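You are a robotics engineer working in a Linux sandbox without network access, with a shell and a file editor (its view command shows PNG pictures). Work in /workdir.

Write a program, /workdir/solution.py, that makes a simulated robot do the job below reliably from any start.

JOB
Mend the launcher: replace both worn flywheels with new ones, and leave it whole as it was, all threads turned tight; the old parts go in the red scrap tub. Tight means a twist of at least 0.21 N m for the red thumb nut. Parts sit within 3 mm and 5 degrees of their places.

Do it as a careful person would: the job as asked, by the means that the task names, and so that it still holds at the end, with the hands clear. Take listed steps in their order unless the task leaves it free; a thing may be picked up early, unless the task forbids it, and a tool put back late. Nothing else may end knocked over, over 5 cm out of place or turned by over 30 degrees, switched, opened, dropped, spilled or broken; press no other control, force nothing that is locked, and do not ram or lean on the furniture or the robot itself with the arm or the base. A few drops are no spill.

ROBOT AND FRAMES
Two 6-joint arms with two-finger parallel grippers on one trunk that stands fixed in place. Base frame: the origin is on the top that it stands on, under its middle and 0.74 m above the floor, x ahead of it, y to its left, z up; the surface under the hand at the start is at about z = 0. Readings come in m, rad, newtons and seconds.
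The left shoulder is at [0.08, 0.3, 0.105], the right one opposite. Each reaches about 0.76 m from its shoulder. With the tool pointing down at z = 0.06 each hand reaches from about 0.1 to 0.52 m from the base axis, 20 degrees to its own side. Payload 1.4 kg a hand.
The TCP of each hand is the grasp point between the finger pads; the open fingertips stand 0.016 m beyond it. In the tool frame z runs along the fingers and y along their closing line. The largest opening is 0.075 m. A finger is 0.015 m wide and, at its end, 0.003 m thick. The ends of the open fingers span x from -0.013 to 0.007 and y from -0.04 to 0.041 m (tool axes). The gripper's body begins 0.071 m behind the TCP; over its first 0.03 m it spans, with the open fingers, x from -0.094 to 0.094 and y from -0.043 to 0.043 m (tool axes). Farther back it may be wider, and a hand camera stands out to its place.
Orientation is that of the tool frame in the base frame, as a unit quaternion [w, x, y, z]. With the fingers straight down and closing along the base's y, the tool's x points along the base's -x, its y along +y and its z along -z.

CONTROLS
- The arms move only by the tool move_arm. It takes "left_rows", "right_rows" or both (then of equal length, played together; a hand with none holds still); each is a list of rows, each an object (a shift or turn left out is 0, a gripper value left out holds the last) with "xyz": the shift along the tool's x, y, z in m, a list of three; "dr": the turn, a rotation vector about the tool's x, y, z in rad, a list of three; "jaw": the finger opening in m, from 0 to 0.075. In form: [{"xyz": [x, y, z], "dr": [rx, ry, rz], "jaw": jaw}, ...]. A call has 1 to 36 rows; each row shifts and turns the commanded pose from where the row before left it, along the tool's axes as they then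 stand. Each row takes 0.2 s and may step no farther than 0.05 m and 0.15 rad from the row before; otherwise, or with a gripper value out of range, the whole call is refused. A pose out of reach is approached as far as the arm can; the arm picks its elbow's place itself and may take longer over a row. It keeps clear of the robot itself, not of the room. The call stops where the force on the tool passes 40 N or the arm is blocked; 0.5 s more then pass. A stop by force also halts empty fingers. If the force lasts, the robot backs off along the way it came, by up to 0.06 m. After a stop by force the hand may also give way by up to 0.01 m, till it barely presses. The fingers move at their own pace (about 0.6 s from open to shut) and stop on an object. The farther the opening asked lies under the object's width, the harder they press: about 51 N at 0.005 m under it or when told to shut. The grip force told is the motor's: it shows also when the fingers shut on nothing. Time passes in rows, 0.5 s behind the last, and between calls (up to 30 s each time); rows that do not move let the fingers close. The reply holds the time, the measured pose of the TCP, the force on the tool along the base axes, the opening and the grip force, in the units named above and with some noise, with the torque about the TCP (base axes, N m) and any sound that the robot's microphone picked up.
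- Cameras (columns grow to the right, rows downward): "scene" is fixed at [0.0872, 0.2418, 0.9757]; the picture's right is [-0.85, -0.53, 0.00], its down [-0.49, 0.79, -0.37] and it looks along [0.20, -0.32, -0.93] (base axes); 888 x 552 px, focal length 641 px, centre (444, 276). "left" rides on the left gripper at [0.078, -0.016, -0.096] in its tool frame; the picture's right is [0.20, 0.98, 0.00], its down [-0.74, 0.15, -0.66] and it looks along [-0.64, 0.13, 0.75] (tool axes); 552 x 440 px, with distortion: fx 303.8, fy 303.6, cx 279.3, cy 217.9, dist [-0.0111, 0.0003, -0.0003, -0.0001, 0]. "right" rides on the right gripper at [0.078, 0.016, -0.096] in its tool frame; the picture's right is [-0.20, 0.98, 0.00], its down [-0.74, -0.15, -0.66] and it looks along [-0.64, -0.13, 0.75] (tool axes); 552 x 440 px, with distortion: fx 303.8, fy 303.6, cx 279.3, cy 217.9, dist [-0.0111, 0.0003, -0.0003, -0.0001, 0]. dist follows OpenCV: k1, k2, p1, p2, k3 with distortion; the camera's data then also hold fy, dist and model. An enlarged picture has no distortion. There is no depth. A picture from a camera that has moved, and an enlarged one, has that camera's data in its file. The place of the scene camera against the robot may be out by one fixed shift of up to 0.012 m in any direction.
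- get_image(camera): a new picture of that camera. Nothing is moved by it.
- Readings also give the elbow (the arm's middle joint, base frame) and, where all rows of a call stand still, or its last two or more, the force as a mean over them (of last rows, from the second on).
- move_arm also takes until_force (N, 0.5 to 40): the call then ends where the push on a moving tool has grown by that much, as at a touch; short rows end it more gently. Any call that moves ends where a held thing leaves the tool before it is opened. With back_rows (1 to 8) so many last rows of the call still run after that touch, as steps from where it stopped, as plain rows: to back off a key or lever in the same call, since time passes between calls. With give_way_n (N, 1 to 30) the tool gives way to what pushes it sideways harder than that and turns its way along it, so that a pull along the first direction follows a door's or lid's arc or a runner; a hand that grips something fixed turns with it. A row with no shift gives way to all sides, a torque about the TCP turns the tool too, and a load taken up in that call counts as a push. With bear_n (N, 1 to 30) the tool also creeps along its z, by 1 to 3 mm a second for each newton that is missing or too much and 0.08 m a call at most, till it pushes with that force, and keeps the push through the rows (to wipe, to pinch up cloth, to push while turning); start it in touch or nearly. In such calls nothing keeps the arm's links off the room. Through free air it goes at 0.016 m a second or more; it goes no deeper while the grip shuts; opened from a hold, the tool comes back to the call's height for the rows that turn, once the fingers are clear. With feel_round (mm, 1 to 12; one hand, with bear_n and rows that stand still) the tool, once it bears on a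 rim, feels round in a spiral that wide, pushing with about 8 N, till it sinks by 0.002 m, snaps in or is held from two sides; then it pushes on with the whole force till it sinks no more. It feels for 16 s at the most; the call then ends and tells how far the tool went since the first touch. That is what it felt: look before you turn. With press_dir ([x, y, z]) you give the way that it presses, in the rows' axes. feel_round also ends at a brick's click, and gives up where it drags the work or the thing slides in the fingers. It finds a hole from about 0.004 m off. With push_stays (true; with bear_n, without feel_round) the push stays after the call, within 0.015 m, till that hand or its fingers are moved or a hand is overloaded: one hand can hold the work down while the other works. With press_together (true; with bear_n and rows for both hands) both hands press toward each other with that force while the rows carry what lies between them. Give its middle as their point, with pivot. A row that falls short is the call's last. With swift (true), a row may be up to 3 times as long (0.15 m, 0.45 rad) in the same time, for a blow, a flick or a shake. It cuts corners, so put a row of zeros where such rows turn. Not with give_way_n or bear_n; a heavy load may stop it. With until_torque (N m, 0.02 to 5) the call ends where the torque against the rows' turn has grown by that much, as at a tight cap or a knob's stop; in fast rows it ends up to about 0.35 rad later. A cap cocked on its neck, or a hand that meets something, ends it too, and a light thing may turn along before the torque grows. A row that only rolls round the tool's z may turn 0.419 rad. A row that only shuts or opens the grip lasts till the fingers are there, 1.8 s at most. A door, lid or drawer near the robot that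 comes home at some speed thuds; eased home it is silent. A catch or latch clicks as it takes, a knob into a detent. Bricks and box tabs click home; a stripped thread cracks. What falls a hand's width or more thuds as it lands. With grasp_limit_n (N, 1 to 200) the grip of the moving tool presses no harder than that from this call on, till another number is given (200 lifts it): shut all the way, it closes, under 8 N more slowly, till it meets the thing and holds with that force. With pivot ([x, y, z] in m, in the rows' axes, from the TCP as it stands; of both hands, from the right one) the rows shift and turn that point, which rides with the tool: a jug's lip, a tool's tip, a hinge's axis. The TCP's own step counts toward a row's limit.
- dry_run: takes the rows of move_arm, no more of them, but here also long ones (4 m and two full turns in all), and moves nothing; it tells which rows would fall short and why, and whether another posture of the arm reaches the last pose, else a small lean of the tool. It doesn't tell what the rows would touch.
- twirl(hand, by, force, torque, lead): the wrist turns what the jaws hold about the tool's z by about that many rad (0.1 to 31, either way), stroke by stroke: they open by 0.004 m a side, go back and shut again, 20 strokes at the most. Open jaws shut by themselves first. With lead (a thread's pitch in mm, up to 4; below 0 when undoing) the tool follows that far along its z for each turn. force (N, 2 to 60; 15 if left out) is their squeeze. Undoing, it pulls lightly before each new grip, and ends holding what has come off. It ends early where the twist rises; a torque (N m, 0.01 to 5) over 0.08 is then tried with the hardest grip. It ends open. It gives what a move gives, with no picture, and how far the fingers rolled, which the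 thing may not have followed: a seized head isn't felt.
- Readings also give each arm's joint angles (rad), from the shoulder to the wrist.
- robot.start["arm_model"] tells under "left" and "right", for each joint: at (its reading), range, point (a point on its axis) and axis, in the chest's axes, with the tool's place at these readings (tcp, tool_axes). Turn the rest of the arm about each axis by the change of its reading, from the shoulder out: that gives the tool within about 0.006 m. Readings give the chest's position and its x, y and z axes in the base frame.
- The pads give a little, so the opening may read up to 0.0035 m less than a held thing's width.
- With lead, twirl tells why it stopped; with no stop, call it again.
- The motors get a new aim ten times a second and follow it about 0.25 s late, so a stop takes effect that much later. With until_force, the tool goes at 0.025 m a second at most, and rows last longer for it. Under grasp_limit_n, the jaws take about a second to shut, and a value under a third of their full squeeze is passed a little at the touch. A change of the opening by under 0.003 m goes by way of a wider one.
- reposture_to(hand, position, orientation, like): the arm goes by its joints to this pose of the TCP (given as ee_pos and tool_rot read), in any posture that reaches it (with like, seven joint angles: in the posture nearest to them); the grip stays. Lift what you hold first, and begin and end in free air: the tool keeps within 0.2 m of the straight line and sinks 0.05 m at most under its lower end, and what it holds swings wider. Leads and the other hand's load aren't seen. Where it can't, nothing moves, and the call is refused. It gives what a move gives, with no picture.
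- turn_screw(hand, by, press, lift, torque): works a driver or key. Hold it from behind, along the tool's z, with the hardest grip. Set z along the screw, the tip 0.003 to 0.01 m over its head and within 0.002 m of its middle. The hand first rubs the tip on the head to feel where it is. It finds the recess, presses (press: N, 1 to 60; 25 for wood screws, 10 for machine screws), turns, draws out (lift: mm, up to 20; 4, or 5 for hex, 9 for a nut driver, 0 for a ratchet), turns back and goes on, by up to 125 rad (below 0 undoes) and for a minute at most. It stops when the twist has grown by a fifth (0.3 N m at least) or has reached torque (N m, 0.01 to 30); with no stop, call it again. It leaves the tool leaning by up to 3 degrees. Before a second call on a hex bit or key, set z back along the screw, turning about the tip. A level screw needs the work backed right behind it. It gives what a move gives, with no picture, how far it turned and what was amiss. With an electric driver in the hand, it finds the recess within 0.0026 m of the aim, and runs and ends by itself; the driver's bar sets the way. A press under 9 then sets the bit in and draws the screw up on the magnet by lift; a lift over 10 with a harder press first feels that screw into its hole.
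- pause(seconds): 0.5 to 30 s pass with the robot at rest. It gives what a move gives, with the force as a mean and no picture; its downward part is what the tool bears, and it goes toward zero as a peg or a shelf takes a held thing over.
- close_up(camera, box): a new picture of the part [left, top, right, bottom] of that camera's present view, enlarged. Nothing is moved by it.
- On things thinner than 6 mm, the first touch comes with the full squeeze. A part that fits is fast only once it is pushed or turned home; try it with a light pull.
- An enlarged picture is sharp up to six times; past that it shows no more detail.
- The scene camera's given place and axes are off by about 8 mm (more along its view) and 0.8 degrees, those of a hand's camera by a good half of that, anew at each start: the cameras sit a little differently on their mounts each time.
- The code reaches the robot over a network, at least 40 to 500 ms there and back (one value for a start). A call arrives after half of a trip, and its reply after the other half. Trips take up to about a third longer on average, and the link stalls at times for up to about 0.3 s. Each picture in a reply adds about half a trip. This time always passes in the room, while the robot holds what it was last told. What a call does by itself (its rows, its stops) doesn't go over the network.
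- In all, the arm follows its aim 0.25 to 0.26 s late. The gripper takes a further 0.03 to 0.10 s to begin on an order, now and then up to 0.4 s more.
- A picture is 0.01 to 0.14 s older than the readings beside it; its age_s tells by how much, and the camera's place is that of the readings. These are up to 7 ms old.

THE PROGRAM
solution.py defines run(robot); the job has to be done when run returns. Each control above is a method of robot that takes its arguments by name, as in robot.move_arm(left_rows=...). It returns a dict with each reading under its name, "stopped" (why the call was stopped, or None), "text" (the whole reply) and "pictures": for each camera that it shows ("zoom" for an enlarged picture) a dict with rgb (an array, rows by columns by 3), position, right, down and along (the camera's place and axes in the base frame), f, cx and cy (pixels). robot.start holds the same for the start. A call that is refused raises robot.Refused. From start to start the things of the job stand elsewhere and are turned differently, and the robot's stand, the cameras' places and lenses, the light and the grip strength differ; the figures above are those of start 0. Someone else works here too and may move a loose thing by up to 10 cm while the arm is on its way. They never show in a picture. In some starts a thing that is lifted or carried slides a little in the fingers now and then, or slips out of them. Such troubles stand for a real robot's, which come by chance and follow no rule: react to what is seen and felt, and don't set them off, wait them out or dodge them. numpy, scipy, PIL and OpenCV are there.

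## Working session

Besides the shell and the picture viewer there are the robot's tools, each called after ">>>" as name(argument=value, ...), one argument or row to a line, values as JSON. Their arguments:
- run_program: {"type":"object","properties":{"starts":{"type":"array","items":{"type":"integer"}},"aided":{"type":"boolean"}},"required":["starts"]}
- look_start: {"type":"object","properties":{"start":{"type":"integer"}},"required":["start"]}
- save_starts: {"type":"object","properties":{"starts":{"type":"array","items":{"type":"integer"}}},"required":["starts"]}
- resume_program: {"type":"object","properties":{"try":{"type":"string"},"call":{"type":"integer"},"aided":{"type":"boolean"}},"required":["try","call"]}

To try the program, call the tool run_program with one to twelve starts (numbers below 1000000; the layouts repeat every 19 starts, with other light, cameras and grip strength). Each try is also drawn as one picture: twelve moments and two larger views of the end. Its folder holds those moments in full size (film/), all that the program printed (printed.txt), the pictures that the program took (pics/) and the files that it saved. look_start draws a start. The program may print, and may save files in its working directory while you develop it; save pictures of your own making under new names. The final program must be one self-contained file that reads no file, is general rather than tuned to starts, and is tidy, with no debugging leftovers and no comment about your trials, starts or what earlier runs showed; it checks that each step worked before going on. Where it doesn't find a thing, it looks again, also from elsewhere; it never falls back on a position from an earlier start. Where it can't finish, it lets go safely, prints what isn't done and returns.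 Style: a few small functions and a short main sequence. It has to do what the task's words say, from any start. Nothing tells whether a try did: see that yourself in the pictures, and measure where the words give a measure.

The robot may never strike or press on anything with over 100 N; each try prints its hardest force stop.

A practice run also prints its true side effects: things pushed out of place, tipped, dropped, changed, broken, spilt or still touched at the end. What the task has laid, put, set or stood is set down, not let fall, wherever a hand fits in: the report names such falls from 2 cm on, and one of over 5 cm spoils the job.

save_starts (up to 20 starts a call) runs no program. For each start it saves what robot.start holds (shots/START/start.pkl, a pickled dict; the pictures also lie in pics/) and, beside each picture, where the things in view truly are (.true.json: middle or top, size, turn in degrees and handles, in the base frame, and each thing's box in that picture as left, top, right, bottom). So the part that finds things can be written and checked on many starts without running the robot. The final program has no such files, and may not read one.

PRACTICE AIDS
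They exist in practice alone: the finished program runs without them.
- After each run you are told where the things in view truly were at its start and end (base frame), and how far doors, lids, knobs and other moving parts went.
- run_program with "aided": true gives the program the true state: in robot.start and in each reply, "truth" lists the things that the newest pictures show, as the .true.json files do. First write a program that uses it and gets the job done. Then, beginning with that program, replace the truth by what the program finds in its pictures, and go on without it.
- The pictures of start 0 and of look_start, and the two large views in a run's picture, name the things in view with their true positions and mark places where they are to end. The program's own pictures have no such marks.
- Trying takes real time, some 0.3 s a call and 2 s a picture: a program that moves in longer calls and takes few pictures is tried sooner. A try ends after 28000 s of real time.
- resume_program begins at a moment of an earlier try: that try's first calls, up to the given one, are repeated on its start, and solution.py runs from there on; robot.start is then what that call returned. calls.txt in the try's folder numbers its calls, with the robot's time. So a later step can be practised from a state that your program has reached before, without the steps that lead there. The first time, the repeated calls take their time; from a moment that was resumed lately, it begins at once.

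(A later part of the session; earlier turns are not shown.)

>>> run_program(
  starts=[6,10,14,15,16,17,18,19,21,24,37,33],
  aided=true,
)

```text
start 6: the program ran to its end; ended at 992 s after 442 calls; force stops 0; side effects: none; picture: runs/029_start6/film.png
truly, at the start (base frame, m): launcher base middle [0.291, 0.057, 0.062], turned -99.0 degrees; wheel guard middle [0.291, 0.057, 0.104], turned -99.0 degrees; new flywheel middle [0.382, 0.289, 0.01], turned -155.0 degrees; new flywheel middle [0.427, 0.113, 0.01], turned -167.0 degrees; red thumb nut middle [0.308, 0.165, 0.115], turned -99.0 degrees; red thumb nut middle [0.275, -0.052, 0.115], turned -99.0 degrees; worn flywheel middle [0.299, 0.107, 0.069], turned -99.0 degrees; worn flywheel middle [0.284, 0.006, 0.069], turned -99.0 degrees; drum gear middle [0.422, -0.305, 0.018], turned -79.0 degrees; double gear middle [0.337, -0.315, 0.01], turned -73.0 degrees; double gear middle [0.412, -0.395, 0.01], turned -56.0 degrees; crank pinion middle [0.332, -0.4, 0.028], turned -90.0 degrees; axle block middle [0.252, -0.365, 0.011], turned -90.0 degrees; scrap tub middle [0.332, -0.145, 0.018], turned -90.0 degrees; bearing bridge middle [0.402, -0.6, 0.016], turned -90.0 degrees; bridge rest middle [0.402, -0.6, 0.006], turned -90.0 degrees
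truly, at the end (base frame, m): launcher base middle [0.292, 0.056, 0.062], turned -99.0 degrees; wheel guard middle [0.292, 0.055, 0.104], turned -99.0 degrees; new flywheel middle [0.299, 0.106, 0.069], turned 174.0 degrees; new flywheel middle [0.284, 0.006, 0.069], turned -4.0 degrees; red thumb nut middle [0.309, 0.165, 0.115], turned 30.0 degrees; worn flywheel middle [0.367, -0.144, 0.014], turned 148.0 degrees; steel axle middle [0.252, -0.41, 0.035], turned -90.0 degrees; steel axle middle [0.252, -0.38, 0.035], turned -90.0 degrees; steel axle middle [0.252, -0.35, 0.035], turned -90.0 degrees; axle block middle [0.252, -0.365, 0.011], turned -90.0 degrees; steel axle middle [0.252, -0.32, 0.035], turned -90.0 degrees; crank pinion middle [0.332, -0.4, 0.028], turned -90.0 degrees; double gear middle [0.337, -0.315, 0.01], turned -73.0 degrees; double gear middle [0.412, -0.395, 0.01], turned -56.0 degrees; bearing bridge middle [0.402, -0.6, 0.016], turned -90.0 degrees; bridge rest middle [0.402, -0.6, 0.006], turned -90.0 degrees
The launcher is mended.

start 10: the program ran to its end; ended at 1022 s after 483 calls; force stops 4, the hardest at 44 N; side effects: none; picture: runs/029_start10/film.png
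truly, at the start (base frame, m): launcher base middle [0.227, -0.011, 0.062], turned -108.0 degrees; wheel guard middle [0.227, -0.011, 0.104], turned -108.0 degrees; new flywheel middle [0.414, -0.063, 0.01], turned -63.0 degrees; new flywheel middle [0.203, 0.217, 0.01], turned 124.0 degrees; red thumb nut middle [0.26, 0.093, 0.115], turned -108.0 degrees; red thumb nut middle [0.193, -0.116, 0.115], turned -108.0 degrees; worn flywheel middle [0.242, 0.037, 0.069], turned -108.0 degrees; worn flywheel middle [0.211, -0.06, 0.069], turned -108.0 degrees; red scrap tub top [0.332, -0.245, 0.004], turned -90.0 degrees; scrap tub middle [0.332, -0.245, 0.018], turned -90.0 degrees; drum gear middle [0.422, -0.405, 0.018], turned -79.0 degrees; double gear middle [0.337, -0.415, 0.01], turned -73.0 degrees; steel axle middle [0.252, -0.42, 0.035], turned -90.0 degrees; steel axle middle [0.252, -0.45, 0.035], turned -90.0 degrees; double gear middle [0.412, -0.495, 0.01], turned -56.0 degrees; crank pinion middle [0.332, -0.5, 0.028], turned -90.0 degrees
truly, at the end (base frame, m): launcher base middle [0.228, -0.012, 0.062], turned -108.0 degrees; wheel guard middle [0.227, -0.012, 0.104], turned -108.0 degrees; new flywheel middle [0.212, -0.06, 0.069], turned -76.0 degrees; new flywheel middle [0.243, 0.037, 0.069], turned 116.0 degrees; red thumb nut middle [0.261, 0.093, 0.115], turned -45.0 degrees; red thumb nut middle [0.194, -0.117, 0.115], turned 7.0 degrees; worn flywheel middle [0.366, -0.244, 0.014], turned -152.0 degrees; worn flywheel middle [0.289, -0.244, 0.014], turned 129.0 degrees; red scrap tub top [0.332, -0.245, 0.004], turned -90.0 degrees; steel axle middle [0.257, -0.479, 0.035], turned -92.0 degrees; steel axle middle [0.26, -0.452,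 0.035], turned -81.0 degrees; steel axle middle [0.261, -0.422, 0.035], turned -80.0 degrees; steel axle middle [0.256, -0.509, 0.035], turned -92.0 degrees; axle block middle [0.258, -0.464, 0.011], turned -92.0 degrees; crank pinion middle [0.332, -0.5, 0.028], turned -90.0 degrees; double gear middle [0.337, -0.415, 0.01], turned -73.0 degrees
Trying again: the right hand was stopped (stopped in row 4 (right hand): the force on the tool passed its limit at 44 N (the readings are from after the stop); the commanded pose is now the measured one).
Trying again: the new flywheel has moved.
Trying again: the new flywheel has moved.
Trying again: the guard has moved.
The launcher is mended.

start 14: the program ran to its end; ended at 922 s after 432 calls; force stops 0; side effects: none; picture: runs/029_start14/film.png
truly, at the start (base frame, m): launcher base middle [0.276, 0.068, 0.062], turned -68.0 degrees; wheel guard middle [0.276, 0.068, 0.104], turned -68.0 degrees; new flywheel middle [0.44, 0.016, 0.01], turned 0.0 degrees; new flywheel middle [0.3, 0.3, 0.01], turned -56.0 degrees; red thumb nut middle [0.235, 0.17, 0.115], turned -68.0 degrees; red thumb nut middle [0.317, -0.034, 0.115], turned -68.0 degrees; worn flywheel middle [0.257, 0.115, 0.069], turned -68.0 degrees; worn flywheel middle [0.295, 0.021, 0.069], turned -68.0 degrees; red scrap tub top [0.332, -0.245, 0.004], turned -90.0 degrees; scrap tub middle [0.332, -0.245, 0.018], turned -90.0 degrees; drum gear middle [0.422, -0.405, 0.018], turned -79.0 degrees; double gear middle [0.337, -0.415, 0.01], turned -73.0 degrees; double gear middle [0.412, -0.495, 0.01], turned -56.0 degrees; crank pinion middle [0.332, -0.5, 0.028], turned -90.0 degrees; axle block middle [0.252, -0.465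, 0.011], turned -90.0 degrees; steel axle middle [0.252, -0.48, 0.035], turned -90.0 degrees
truly, at the end (base frame, m): launcher base middle [0.277, 0.068, 0.062], turned -68.0 degrees; wheel guard middle [0.277, 0.068, 0.104], turned -68.0 degrees; new flywheel middle [0.296, 0.021, 0.069], turned 38.0 degrees; new flywheel middle [0.258, 0.116, 0.069], turned -59.0 degrees; red thumb nut middle [0.236, 0.17, 0.115], turned -39.0 degrees; red thumb nut middle [0.318, -0.034, 0.115], turned -4.0 degrees; worn flywheel middle [0.365, -0.246, 0.014], turned 150.0 degrees; worn flywheel middle [0.299, -0.245, 0.014], turned 170.0 degrees; red scrap tub top [0.332, -0.245, 0.004], turned -90.0 degrees; steel axle middle [0.252, -0.45, 0.035], turned -90.0 degrees; steel axle middle [0.252, -0.48, 0.035], turned -90.0 degrees; steel axle middle [0.252, -0.42, 0.035], turned -90.0 degrees; steel axle middle [0.252, -0.51, 0.035], turned -90.0 degrees; axle block middle [0.252, -0.465, 0.011], turned -90.0 degrees; crank pinion middle [0.332, -0.5, 0.028], turned -90.0 degrees; double gear middle [0.337, -0.415, 0.01], turned -73.0 degrees
The launcher is mended.

start 15: the program ran to its end; ended at 959 s after 458 calls; force stops 0; side effects: none; picture: runs/029_start15/film.png
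truly, at the start (base frame, m): launcher base middle [0.268, 0.047, 0.062], turned -75.0 degrees; wheel guard middle [0.268, 0.047, 0.104], turned -75.0 degrees; new flywheel middle [0.276, 0.253, 0.01], turned 128.0 degrees; new flywheel middle [0.431, 0.193, 0.01], turned 95.0 degrees; red thumb nut middle [0.24, 0.153, 0.115], turned -75.0 degrees; red thumb nut middle [0.296, -0.06, 0.115], turned -75.0 degrees; worn flywheel middle [0.255, 0.096, 0.069], turned -75.0 degrees; worn flywheel middle [0.281, -0.003, 0.069], turned -75.0 degrees; red scrap tub top [0.332, -0.245, 0.004], turned -90.0 degrees; scrap tub middle [0.332, -0.245, 0.018], turned -90.0 degrees; drum gear middle [0.422, -0.405, 0.018], turned -79.0 degrees; double gear middle [0.337, -0.415, 0.01], turned -73.0 degrees; double gear middle [0.412, -0.495, 0.01], turned -56.0 degrees; crank pinion middle [0.332, -0.5, 0.028], turned -90.0 degrees; axle block middle [0.252, -0.465, 0.011], turned -90.0 degrees; launcher leaflet middle [0.578, 0.075, 0.133], turned -91.0 degrees
truly, at the end (base frame, m): launcher base middle [0.272, 0.048, 0.062], turned -72.0 degrees; wheel guard middle [0.272, 0.047, 0.104], turned -72.0 degrees; new flywheel middle [0.255, 0.096, 0.069], turned 67.0 degrees; new flywheel middle [0.288, -0.001, 0.069], turned -106.0 degrees; red thumb nut middle [0.237, 0.152, 0.115], turned -82.0 degrees; red thumb nut middle [0.306, -0.057, 0.115], turned -178.0 degrees; worn flywheel middle [0.363, -0.246, 0.014], turned -24.0 degrees; worn flywheel middle [0.298, -0.245, 0.014], turned 174.0 degrees; red scrap tub top [0.332, -0.245, 0.004], turned -90.0 degrees; steel axle middle [0.252, -0.45, 0.035], turned -90.0 degrees; steel axle middle [0.252, -0.48, 0.035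], turned -90.0 degrees; steel axle middle [0.252, -0.42, 0.035], turned -90.0 degrees; steel axle middle [0.252, -0.51, 0.035], turned -90.0 degrees; axle block middle [0.252, -0.465, 0.011], turned -90.0 degrees; crank pinion middle [0.332, -0.5, 0.028], turned -90.0 degrees; double gear middle [0.337, -0.415, 0.01], turned -73.0 degrees
Trying again: the right hand was stopped (stopped in row 9 (right hand): the held thing left the tool; the commanded pose is now the measured one).
The launcher is mended.

start 16: the program ran to its end; ended at 1305 s after 531 calls; force stops 0; side effects: none; picture: runs/029_start16/film.png
truly, at the start (base frame, m): launcher base middle [0.247, 0.086, 0.062], turned -72.0 degrees; wheel guard middle [0.247, 0.086, 0.104], turned -72.0 degrees; new flywheel middle [0.412, 0.009, 0.01], turned 46.0 degrees; new flywheel middle [0.249, 0.29, 0.01], turned 53.0 degrees; red thumb nut middle [0.213, 0.191, 0.115], turned -72.0 degrees; red thumb nut middle [0.282, -0.018, 0.115], turned -72.0 degrees; worn flywheel middle [0.231, 0.135, 0.069], turned -72.0 degrees; worn flywheel middle [0.263, 0.038, 0.069], turned -72.0 degrees; red scrap tub top [0.332, -0.145, 0.004], turned -90.0 degrees; drum gear middle [0.422, -0.305, 0.018], turned -79.0 degrees; double gear middle [0.337, -0.315, 0.01], turned -73.0 degrees; double gear middle [0.412, -0.395, 0.01], turned -56.0 degrees; crank pinion middle [0.332, -0.4, 0.028], turned -90.0 degrees; steel axle middle [0.252, -0.32, 0.035], turned -90.0 degrees; steel axle middle [0.252, -0.35, 0.035], turned -90.0 degrees; axle block middle [0.252, -0.365, 0.011], turned -90.0 degrees
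truly, at the end (base frame, m): launcher base middle [0.228, 0.087, 0.062], turned -55.0 degrees; wheel guard middle [0.228, 0.087, 0.104], turned -55.0 degrees; new flywheel middle [0.257, 0.045, 0.069], turned -81.0 degrees; new flywheel middle [0.199, 0.129, 0.069], turned 74.0 degrees; red thumb nut middle [0.166, 0.178, 0.115], turned -28.0 degrees; red thumb nut middle [0.291, -0.003, 0.115], turned 36.0 degrees; worn flywheel middle [0.363, -0.147, 0.014], turned -100.0 degrees; worn flywheel middle [0.3, -0.143, 0.014], turned 168.0 degrees; steel axle middle [0.252, -0.41, 0.035], turned -90.0 degrees; steel axle middle [0.252, -0.38, 0.035], turned -90.0 degrees; steel axle middle [0.252, -0.35, 0.035], turned -90.0 degrees; axle block middle [0.252, -0.365, 0.011], turned -90.0 degrees; steel axle middle [0.252, -0.32, 0.035], turned -90.0 degrees; crank pinion middle [0.332, -0.4, 0.028], turned -90.0 degrees; double gear middle [0.337, -0.315, 0.01], turned -73.0 degrees; double gear middle [0.412, -0.395, 0.01], turned -56.0 degrees
Trying again: the left hand was stopped (stopped in row 9 (left hand): the held thing left the tool; the commanded pose is now the measured one).
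Trying again: the left hand was stopped (stopped in row 9 (left hand): the held thing left the tool; the commanded pose is now the measured one).
Trying again: the left hand was stopped (stopped in row 11 (left hand): the held thing left the tool; the commanded pose is now the measured one).
Trying again: the left hand was stopped (stopped in row 11 (left hand): the held thing left the tool; the commanded pose is now the measured one).
Trying again: the new flywheel has moved.
The launcher is mended.

start 17: the program ran to its end; ended at 1114 s after 459 calls; force stops 0; side effects: none; picture: runs/029_start17/film.png
truly, at the start (base frame, m): launcher base middle [0.383, 0.064, 0.062], turned -94.0 degrees; wheel guard middle [0.383, 0.064, 0.104], turned -94.0 degrees; new flywheel middle [0.452, 0.342, 0.01], turned -74.0 degrees; new flywheel middle [0.243, 0.06, 0.01], turned -153.0 degrees; red thumb nut middle [0.39, 0.173, 0.115], turned -94.0 degrees; red thumb nut middle [0.376, -0.046, 0.115], turned -94.0 degrees; worn flywheel middle [0.386, 0.115, 0.069], turned -94.0 degrees; worn flywheel middle [0.38, 0.013, 0.069], turned -94.0 degrees; drum gear middle [0.422, -0.305, 0.018], turned -79.0 degrees; double gear middle [0.337, -0.315, 0.01], turned -73.0 degrees; double gear middle [0.412, -0.395, 0.01], turned -56.0 degrees; crank pinion middle [0.332, -0.4, 0.028], turned -90.0 degrees; steel axle middle [0.252, -0.38, 0.035], turned -90.0 degrees; axle block middle [0.252, -0.365, 0.011], turned -90.0 degrees; scrap tub middle [0.332, -0.145, 0.018], turned -90.0 degrees; steel axle middle [0.252, -0.41, 0.035], turned -90.0 degrees
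truly, at the end (base frame, m): launcher base middle [0.383, 0.063, 0.062], turned -94.0 degrees; wheel guard middle [0.383, 0.063, 0.104], turned -94.0 degrees; new flywheel middle [0.386, 0.114, 0.069], turned 113.0 degrees; new flywheel middle [0.38, 0.012, 0.069], turned -63.0 degrees; red thumb nut middle [0.39, 0.173, 0.115], turned -51.0 degrees; red thumb nut middle [0.376, -0.047, 0.115], turned -40.0 degrees; worn flywheel middle [0.302, -0.145, 0.014], turned 6.0 degrees; worn flywheel middle [0.371, -0.144, 0.014], turned -169.0 degrees; steel axle middle [0.252, -0.41, 0.035], turned -90.0 degrees; steel axle middle [0.252, -0.38, 0.035], turned -90.0 degrees; steel axle middle [0.252, -0.35, 0.035], turned -90.0 degrees; axle block middle [0.252, -0.365, 0.011], turned -90.0 degrees; steel axle middle [0.252, -0.32, 0.035], turned -90.0 degrees; crank pinion middle [0.332, -0.4, 0.028], turned -90.0 degrees; double gear middle [0.337, -0.315, 0.01], turned -73.0 degrees; double gear middle [0.412, -0.395, 0.01], turned -56.0 degrees
The launcher is mended.

start 18: the program ran to its end; ended at 988 s after 443 calls; force stops 0; side effects: none; picture: runs/029_start18/film.png
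truly, at the start (base frame, m): launcher base middle [0.263, 0.056, 0.062], turned -124.0 degrees; wheel guard middle [0.263, 0.056, 0.104], turned -124.0 degrees; new flywheel middle [0.045, 0.152, 0.01], turned 111.0 degrees; new flywheel middle [0.18, 0.312, 0.01], turned -82.0 degrees; red thumb nut middle [0.324, 0.148, 0.115], turned -124.0 degrees; red thumb nut middle [0.201, -0.035, 0.115], turned -124.0 degrees; worn flywheel middle [0.291, 0.099, 0.069], turned -124.0 degrees; worn flywheel middle [0.234, 0.014, 0.069], turned -124.0 degrees; red scrap tub top [0.282, -0.195, 0.004], turned -90.0 degrees; drum gear middle [0.372, -0.355, 0.018], turned -79.0 degrees; double gear middle [0.287, -0.365, 0.01], turned -73.0 degrees; scrap tub middle [0.282, -0.195, 0.018], turned -90.0 degrees; double gear middle [0.362, -0.445, 0.01], turned -56.0 degrees; axle block middle [0.202, -0.415, 0.011], turned -90.0 degrees; launcher leaflet middle [0.567, -0.008, 0.133], turned -86.0 degrees; bearing bridge middle [0.352, -0.65, 0.016], turned -90.0 degrees
truly, at the end (base frame, m): launcher base middle [0.263, 0.057, 0.062], turned -125.0 degrees; wheel guard middle [0.263, 0.056, 0.104], turned -125.0 degrees; new flywheel middle [0.234, 0.015, 0.069], turned -144.0 degrees; new flywheel middle [0.292, 0.099, 0.069], turned -176.0 degrees; red thumb nut middle [0.326, 0.148, 0.115], turned -25.0 degrees; red thumb nut middle [0.201, -0.034, 0.115], turned -1.0 degrees; worn flywheel middle [0.316, -0.197, 0.014], turned 136.0 degrees; worn flywheel middle [0.248, -0.198, 0.014], turned -132.0 degrees; red scrap tub top [0.282, -0.195, 0.004], turned -90.0 degrees; steel axle middle [0.202, -0.46, 0.035], turned -90.0 degrees; steel axle middle [0.202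, -0.43, 0.035], turned -90.0 degrees; steel axle middle [0.202, -0.4, 0.035], turned -90.0 degrees; steel axle middle [0.202, -0.37, 0.035], turned -90.0 degrees; axle block middle [0.202, -0.415, 0.011], turned -90.0 degrees; crank pinion middle [0.282, -0.45, 0.028], turned -90.0 degrees; double gear middle [0.287, -0.365, 0.01], turned -73.0 degrees
The launcher is mended.

start 19: the program ran to its end; ended at 1108 s after 448 calls; force stops 0; side effects: none; picture: runs/029_start19/film.png
truly, at the start (base frame, m): launcher base middle [0.213, 0.09, 0.062], turned -98.0 degrees; wheel guard middle [0.213, 0.09, 0.104], turned -98.0 degrees; new flywheel middle [0.403, -0.105, 0.01], turned -115.0 degrees; new flywheel middle [0.414, 0.004, 0.01], turned -38.0 degrees; red thumb nut middle [0.228, 0.199, 0.115], turned -98.0 degrees; red thumb nut middle [0.198, -0.019, 0.115], turned -98.0 degrees; worn flywheel middle [0.22, 0.14, 0.069], turned -98.0 degrees; worn flywheel middle [0.206, 0.039, 0.069], turned -98.0 degrees; scrap tub middle [0.332, -0.245, 0.018], turned -90.0 degrees; drum gear middle [0.422, -0.405, 0.018], turned -79.0 degrees; double gear middle [0.337, -0.415, 0.01], turned -73.0 degrees; steel axle middle [0.252, -0.42, 0.035], turned -90.0 degrees; steel axle middle [0.252, -0.45, 0.035], turned -90.0 degrees; double gear middle [0.412, -0.495, 0.01], turned -56.0 degrees; crank pinion middle [0.332, -0.5, 0.028], turned -90.0 degrees; axle block middle [0.252, -0.465, 0.011], turned -90.0 degrees
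truly, at the end (base frame, m): launcher base middle [0.213, 0.09, 0.062], turned -98.0 degrees; wheel guard middle [0.214, 0.089, 0.104], turned -98.0 degrees; new flywheel middle [0.207, 0.039, 0.069], turned 94.0 degrees; new flywheel middle [0.22, 0.141, 0.069], turned 43.0 degrees; red thumb nut middle [0.228, 0.199, 0.115], turned -14.0 degrees; red thumb nut middle [0.199, -0.019, 0.115], turned -69.0 degrees; worn flywheel middle [0.368, -0.245, 0.014], turned 105.0 degrees; worn flywheel middle [0.293, -0.244, 0.014], turned 123.0 degrees; red scrap tub top [0.332, -0.245, 0.004], turned -90.0 degrees; steel axle middle [0.252, -0.45, 0.035], turned -90.0 degrees; steel axle middle [0.252, -0.48, 0.035], turned -90.0 degrees; steel axle middle [0.252, -0.42, 0.035], turned -90.0 degrees; steel axle middle [0.252, -0.51, 0.035], turned -90.0 degrees; axle block middle [0.252, -0.465, 0.011], turned -90.0 degrees; crank pinion middle [0.332, -0.5, 0.028], turned -90.0 degrees; double gear middle [0.337, -0.415, 0.01], turned -73.0 degrees
The launcher is mended.

start 21: the program ran to its end; ended at 1020 s after 456 calls; force stops 0; side effects: none; picture: runs/029_start21/film.png
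truly, at the start (base frame, m): launcher base middle [0.288, -0.002, 0.062], turned -133.0 degrees; wheel guard middle [0.288, -0.002, 0.104], turned -133.0 degrees; new flywheel middle [0.223, 0.22, 0.01], turned 49.0 degrees; new flywheel middle [0.341, 0.22, 0.01], turned -100.0 degrees; red thumb nut middle [0.364, 0.078, 0.115], turned -133.0 degrees; red thumb nut middle [0.213, -0.082, 0.115], turned -133.0 degrees; worn flywheel middle [0.324, 0.035, 0.069], turned -133.0 degrees; worn flywheel middle [0.253, -0.039, 0.069], turned -133.0 degrees; red scrap tub top [0.332, -0.245, 0.004], turned -90.0 degrees; scrap tub middle [0.332, -0.245, 0.018], turned -90.0 degrees; drum gear middle [0.422, -0.405, 0.018], turned -79.0 degrees; double gear middle [0.337, -0.415, 0.01], turned -73.0 degrees; double gear middle [0.412, -0.495, 0.01], turned -56.0 degrees; crank pinion middle [0.332, -0.5, 0.028], turned -90.0 degrees; axle block middle [0.252, -0.465, 0.011], turned -90.0 degrees; launcher leaflet middle [0.61, -0.141, 0.133], turned -92.0 degrees
truly, at the end (base frame, m): launcher base middle [0.289, -0.002, 0.062], turned -134.0 degrees; wheel guard middle [0.289, -0.002, 0.104], turned -134.0 degrees; new flywheel middle [0.254, -0.039, 0.069], turned 117.0 degrees; new flywheel middle [0.324, 0.035, 0.069], turned -132.0 degrees; red thumb nut middle [0.365, 0.078, 0.115], turned -93.0 degrees; red thumb nut middle [0.213, -0.081, 0.115], turned -98.0 degrees; worn flywheel middle [0.367, -0.245, 0.014], turned 81.0 degrees; worn flywheel middle [0.29, -0.245, 0.014], turned -134.0 degrees; red scrap tub top [0.332, -0.245, 0.004], turned -90.0 degrees; steel axle middle [0.252, -0.45, 0.035], turned -90.0 degrees; steel axle middle [0.252,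 -0.48, 0.035], turned -90.0 degrees; steel axle middle [0.252, -0.42, 0.035], turned -90.0 degrees; steel axle middle [0.252, -0.51, 0.035], turned -90.0 degrees; axle block middle [0.252, -0.465, 0.011], turned -90.0 degrees; crank pinion middle [0.332, -0.5, 0.028], turned -90.0 degrees; double gear middle [0.337, -0.415, 0.01], turned -73.0 degrees
The launcher is mended.

start 24: the program ran to its end; ended at 999 s after 451 calls; force stops 0; side effects: none; picture: runs/029_start24/film.png
truly, at the start (base frame, m): launcher base middle [0.227, 0.077, 0.062], turned -89.0 degrees; wheel guard middle [0.227, 0.077, 0.104], turned -89.0 degrees; new flywheel middle [0.395, -0.013, 0.01], turned -178.0 degrees; new flywheel middle [0.368, 0.216, 0.01], turned -145.0 degrees; red thumb nut middle [0.224, 0.187, 0.115], turned -89.0 degrees; red thumb nut middle [0.229, -0.033, 0.115], turned -89.0 degrees; worn flywheel middle [0.225, 0.128, 0.069], turned -89.0 degrees; worn flywheel middle [0.228, 0.026, 0.069], turned -89.0 degrees; red scrap tub top [0.332, -0.145, 0.004], turned -90.0 degrees; drum gear middle [0.422, -0.305, 0.018], turned -79.0 degrees; double gear middle [0.337, -0.315, 0.01], turned -73.0 degrees; double gear middle [0.412, -0.395, 0.01], turned -56.0 degrees; crank pinion middle [0.332, -0.4, 0.028], turned -90.0 degrees; steel axle middle [0.252, -0.32, 0.035], turned -90.0 degrees; steel axle middle [0.252, -0.35, 0.035], turned -90.0 degrees; axle block middle [0.252, -0.365, 0.011], turned -90.0 degrees
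truly, at the end (base frame, m): launcher base middle [0.228, 0.077, 0.062], turned -88.0 degrees; wheel guard middle [0.228, 0.076, 0.104], turned -88.0 degrees; new flywheel middle [0.23, 0.026, 0.069], turned -149.0 degrees; new flywheel middle [0.226, 0.128, 0.069], turned -124.0 degrees; red thumb nut middle [0.224, 0.187, 0.115], turned -21.0 degrees; red thumb nut middle [0.232, -0.033, 0.115], turned -38.0 degrees; worn flywheel middle [0.293, -0.144, 0.014], turned -133.0 degrees; worn flywheel middle [0.366, -0.148, 0.014], turned -21.0 degrees; red scrap tub top [0.332, -0.145, 0.004], turned -90.0 degrees; steel axle middle [0.252, -0.41, 0.035], turned -90.0 degrees; steel axle middle [0.252, -0.38, 0.035], turned -90.0 degrees; steel axle middle [0.252, -0.35, 0.035], turned -90.0 degrees; axle block middle [0.252, -0.365, 0.011], turned -90.0 degrees; steel axle middle [0.252, -0.32, 0.035], turned -90.0 degrees; crank pinion middle [0.332, -0.4, 0.028], turned -90.0 degrees; double gear middle [0.337, -0.315, 0.01], turned -73.0 degrees
The launcher is mended.

start 37: the program ran to its end; ended at 1050 s after 439 calls; force stops 0; side effects: none; picture: runs/029_start37/film.png
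truly, at the start (base frame, m): launcher base middle [0.263, 0.056, 0.062], turned -124.0 degrees; wheel guard middle [0.263, 0.056, 0.104], turned -124.0 degrees; new flywheel middle [0.045, 0.152, 0.01], turned 111.0 degrees; new flywheel middle [0.18, 0.312, 0.01], turned -82.0 degrees; red thumb nut middle [0.324, 0.148, 0.115], turned -124.0 degrees; red thumb nut middle [0.201, -0.035, 0.115], turned -124.0 degrees; worn flywheel middle [0.291, 0.099, 0.069], turned -124.0 degrees; worn flywheel middle [0.234, 0.014, 0.069], turned -124.0 degrees; red scrap tub top [0.282, -0.195, 0.004], turned -90.0 degrees; drum gear middle [0.372, -0.355, 0.018], turned -79.0 degrees; double gear middle [0.287, -0.365, 0.01], turned -73.0 degrees; scrap tub middle [0.282, -0.195, 0.018], turned -90.0 degrees; double gear middle [0.362, -0.445, 0.01], turned -56.0 degrees; steel axle middle [0.202, -0.37, 0.035], turned -90.0 degrees; axle block middle [0.202, -0.415, 0.011], turned -90.0 degrees; launcher leaflet middle [0.567, -0.008, 0.133], turned -86.0 degrees
truly, at the end (base frame, m): launcher base middle [0.263, 0.057, 0.062], turned -124.0 degrees; wheel guard middle [0.262, 0.056, 0.104], turned -124.0 degrees; new flywheel middle [0.234, 0.015, 0.069], turned -143.0 degrees; new flywheel middle [0.292, 0.099, 0.069], turned -175.0 degrees; red thumb nut middle [0.325, 0.148, 0.115], turned -99.0 degrees; red thumb nut middle [0.201, -0.034, 0.115], turned -134.0 degrees; worn flywheel middle [0.315, -0.194, 0.014], turned 113.0 degrees; worn flywheel middle [0.249, -0.195, 0.014], turned 124.0 degrees; red scrap tub top [0.282, -0.195, 0.004], turned -90.0 degrees; steel axle middle [0.202, -0.46, 0.035], turned -90.0 degrees; steel axle middle [0.202, -0.43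, 0.035], turned -90.0 degrees; steel axle middle [0.202, -0.4, 0.035], turned -90.0 degrees; steel axle middle [0.202, -0.37, 0.035], turned -90.0 degrees; axle block middle [0.202, -0.415, 0.011], turned -90.0 degrees; crank pinion middle [0.282, -0.45, 0.028], turned -90.0 degrees; double gear middle [0.287, -0.365, 0.01], turned -73.0 degrees
The launcher is mended.

start 33: the program ran to its end; ended at 906 s after 431 calls; force stops 0; side effects: none; picture: runs/029_start33/film.png
truly, at the start (base frame, m): launcher base middle [0.276, 0.068, 0.062], turned -68.0 degrees; wheel guard middle [0.276, 0.068, 0.104], turned -68.0 degrees; new flywheel middle [0.44, 0.016, 0.01], turned 0.0 degrees; new flywheel middle [0.3, 0.3, 0.01], turned -56.0 degrees; red thumb nut middle [0.235, 0.17, 0.115], turned -68.0 degrees; red thumb nut middle [0.317, -0.034, 0.115], turned -68.0 degrees; worn flywheel middle [0.257, 0.115, 0.069], turned -68.0 degrees; worn flywheel middle [0.295, 0.021, 0.069], turned -68.0 degrees; red scrap tub top [0.332, -0.245, 0.004], turned -90.0 degrees; scrap tub middle [0.332, -0.245, 0.018], turned -90.0 degrees; drum gear middle [0.422, -0.405, 0.018], turned -79.0 degrees; double gear middle [0.337, -0.415, 0.01], turned -73.0 degrees; double gear middle [0.412, -0.495, 0.01], turned -56.0 degrees; crank pinion middle [0.332, -0.5, 0.028], turned -90.0 degrees; launcher leaflet middle [0.587, -0.093, 0.133], turned -92.0 degrees; bearing bridge middle [0.402, -0.7, 0.016], turned -90.0 degrees
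truly, at the end (base frame, m): launcher base middle [0.276, 0.068, 0.062], turned -69.0 degrees; wheel guard middle [0.276, 0.068, 0.104], turned -69.0 degrees; new flywheel middle [0.295, 0.02, 0.069], turned 38.0 degrees; new flywheel middle [0.258, 0.115, 0.069], turned -60.0 degrees; red thumb nut middle [0.236, 0.17, 0.115], turned -48.0 degrees; red thumb nut middle [0.317, -0.035, 0.115], turned -36.0 degrees; worn flywheel middle [0.365, -0.243, 0.014], turned 162.0 degrees; worn flywheel middle [0.299, -0.247, 0.014], turned -99.0 degrees; red scrap tub top [0.332, -0.245, 0.004], turned -90.0 degrees; steel axle middle [0.252, -0.45, 0.035], turned -90.0 degrees; steel axle middle [0.252, -0.48, 0.035], turned -90.0 degrees; steel axle middle [0.252, -0.42, 0.035], turned -90.0 degrees; steel axle middle [0.252, -0.51, 0.035], turned -90.0 degrees; axle block middle [0.252, -0.465, 0.011], turned -90.0 degrees; crank pinion middle [0.332, -0.5, 0.028], turned -90.0 degrees; double gear middle [0.337, -0.415, 0.01], turned -73.0 degrees
Trying again: the left hand was stopped (stopped in row 5 (left hand): the held thing left the tool; the commanded pose is now the measured one).
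The launcher is mended.
```

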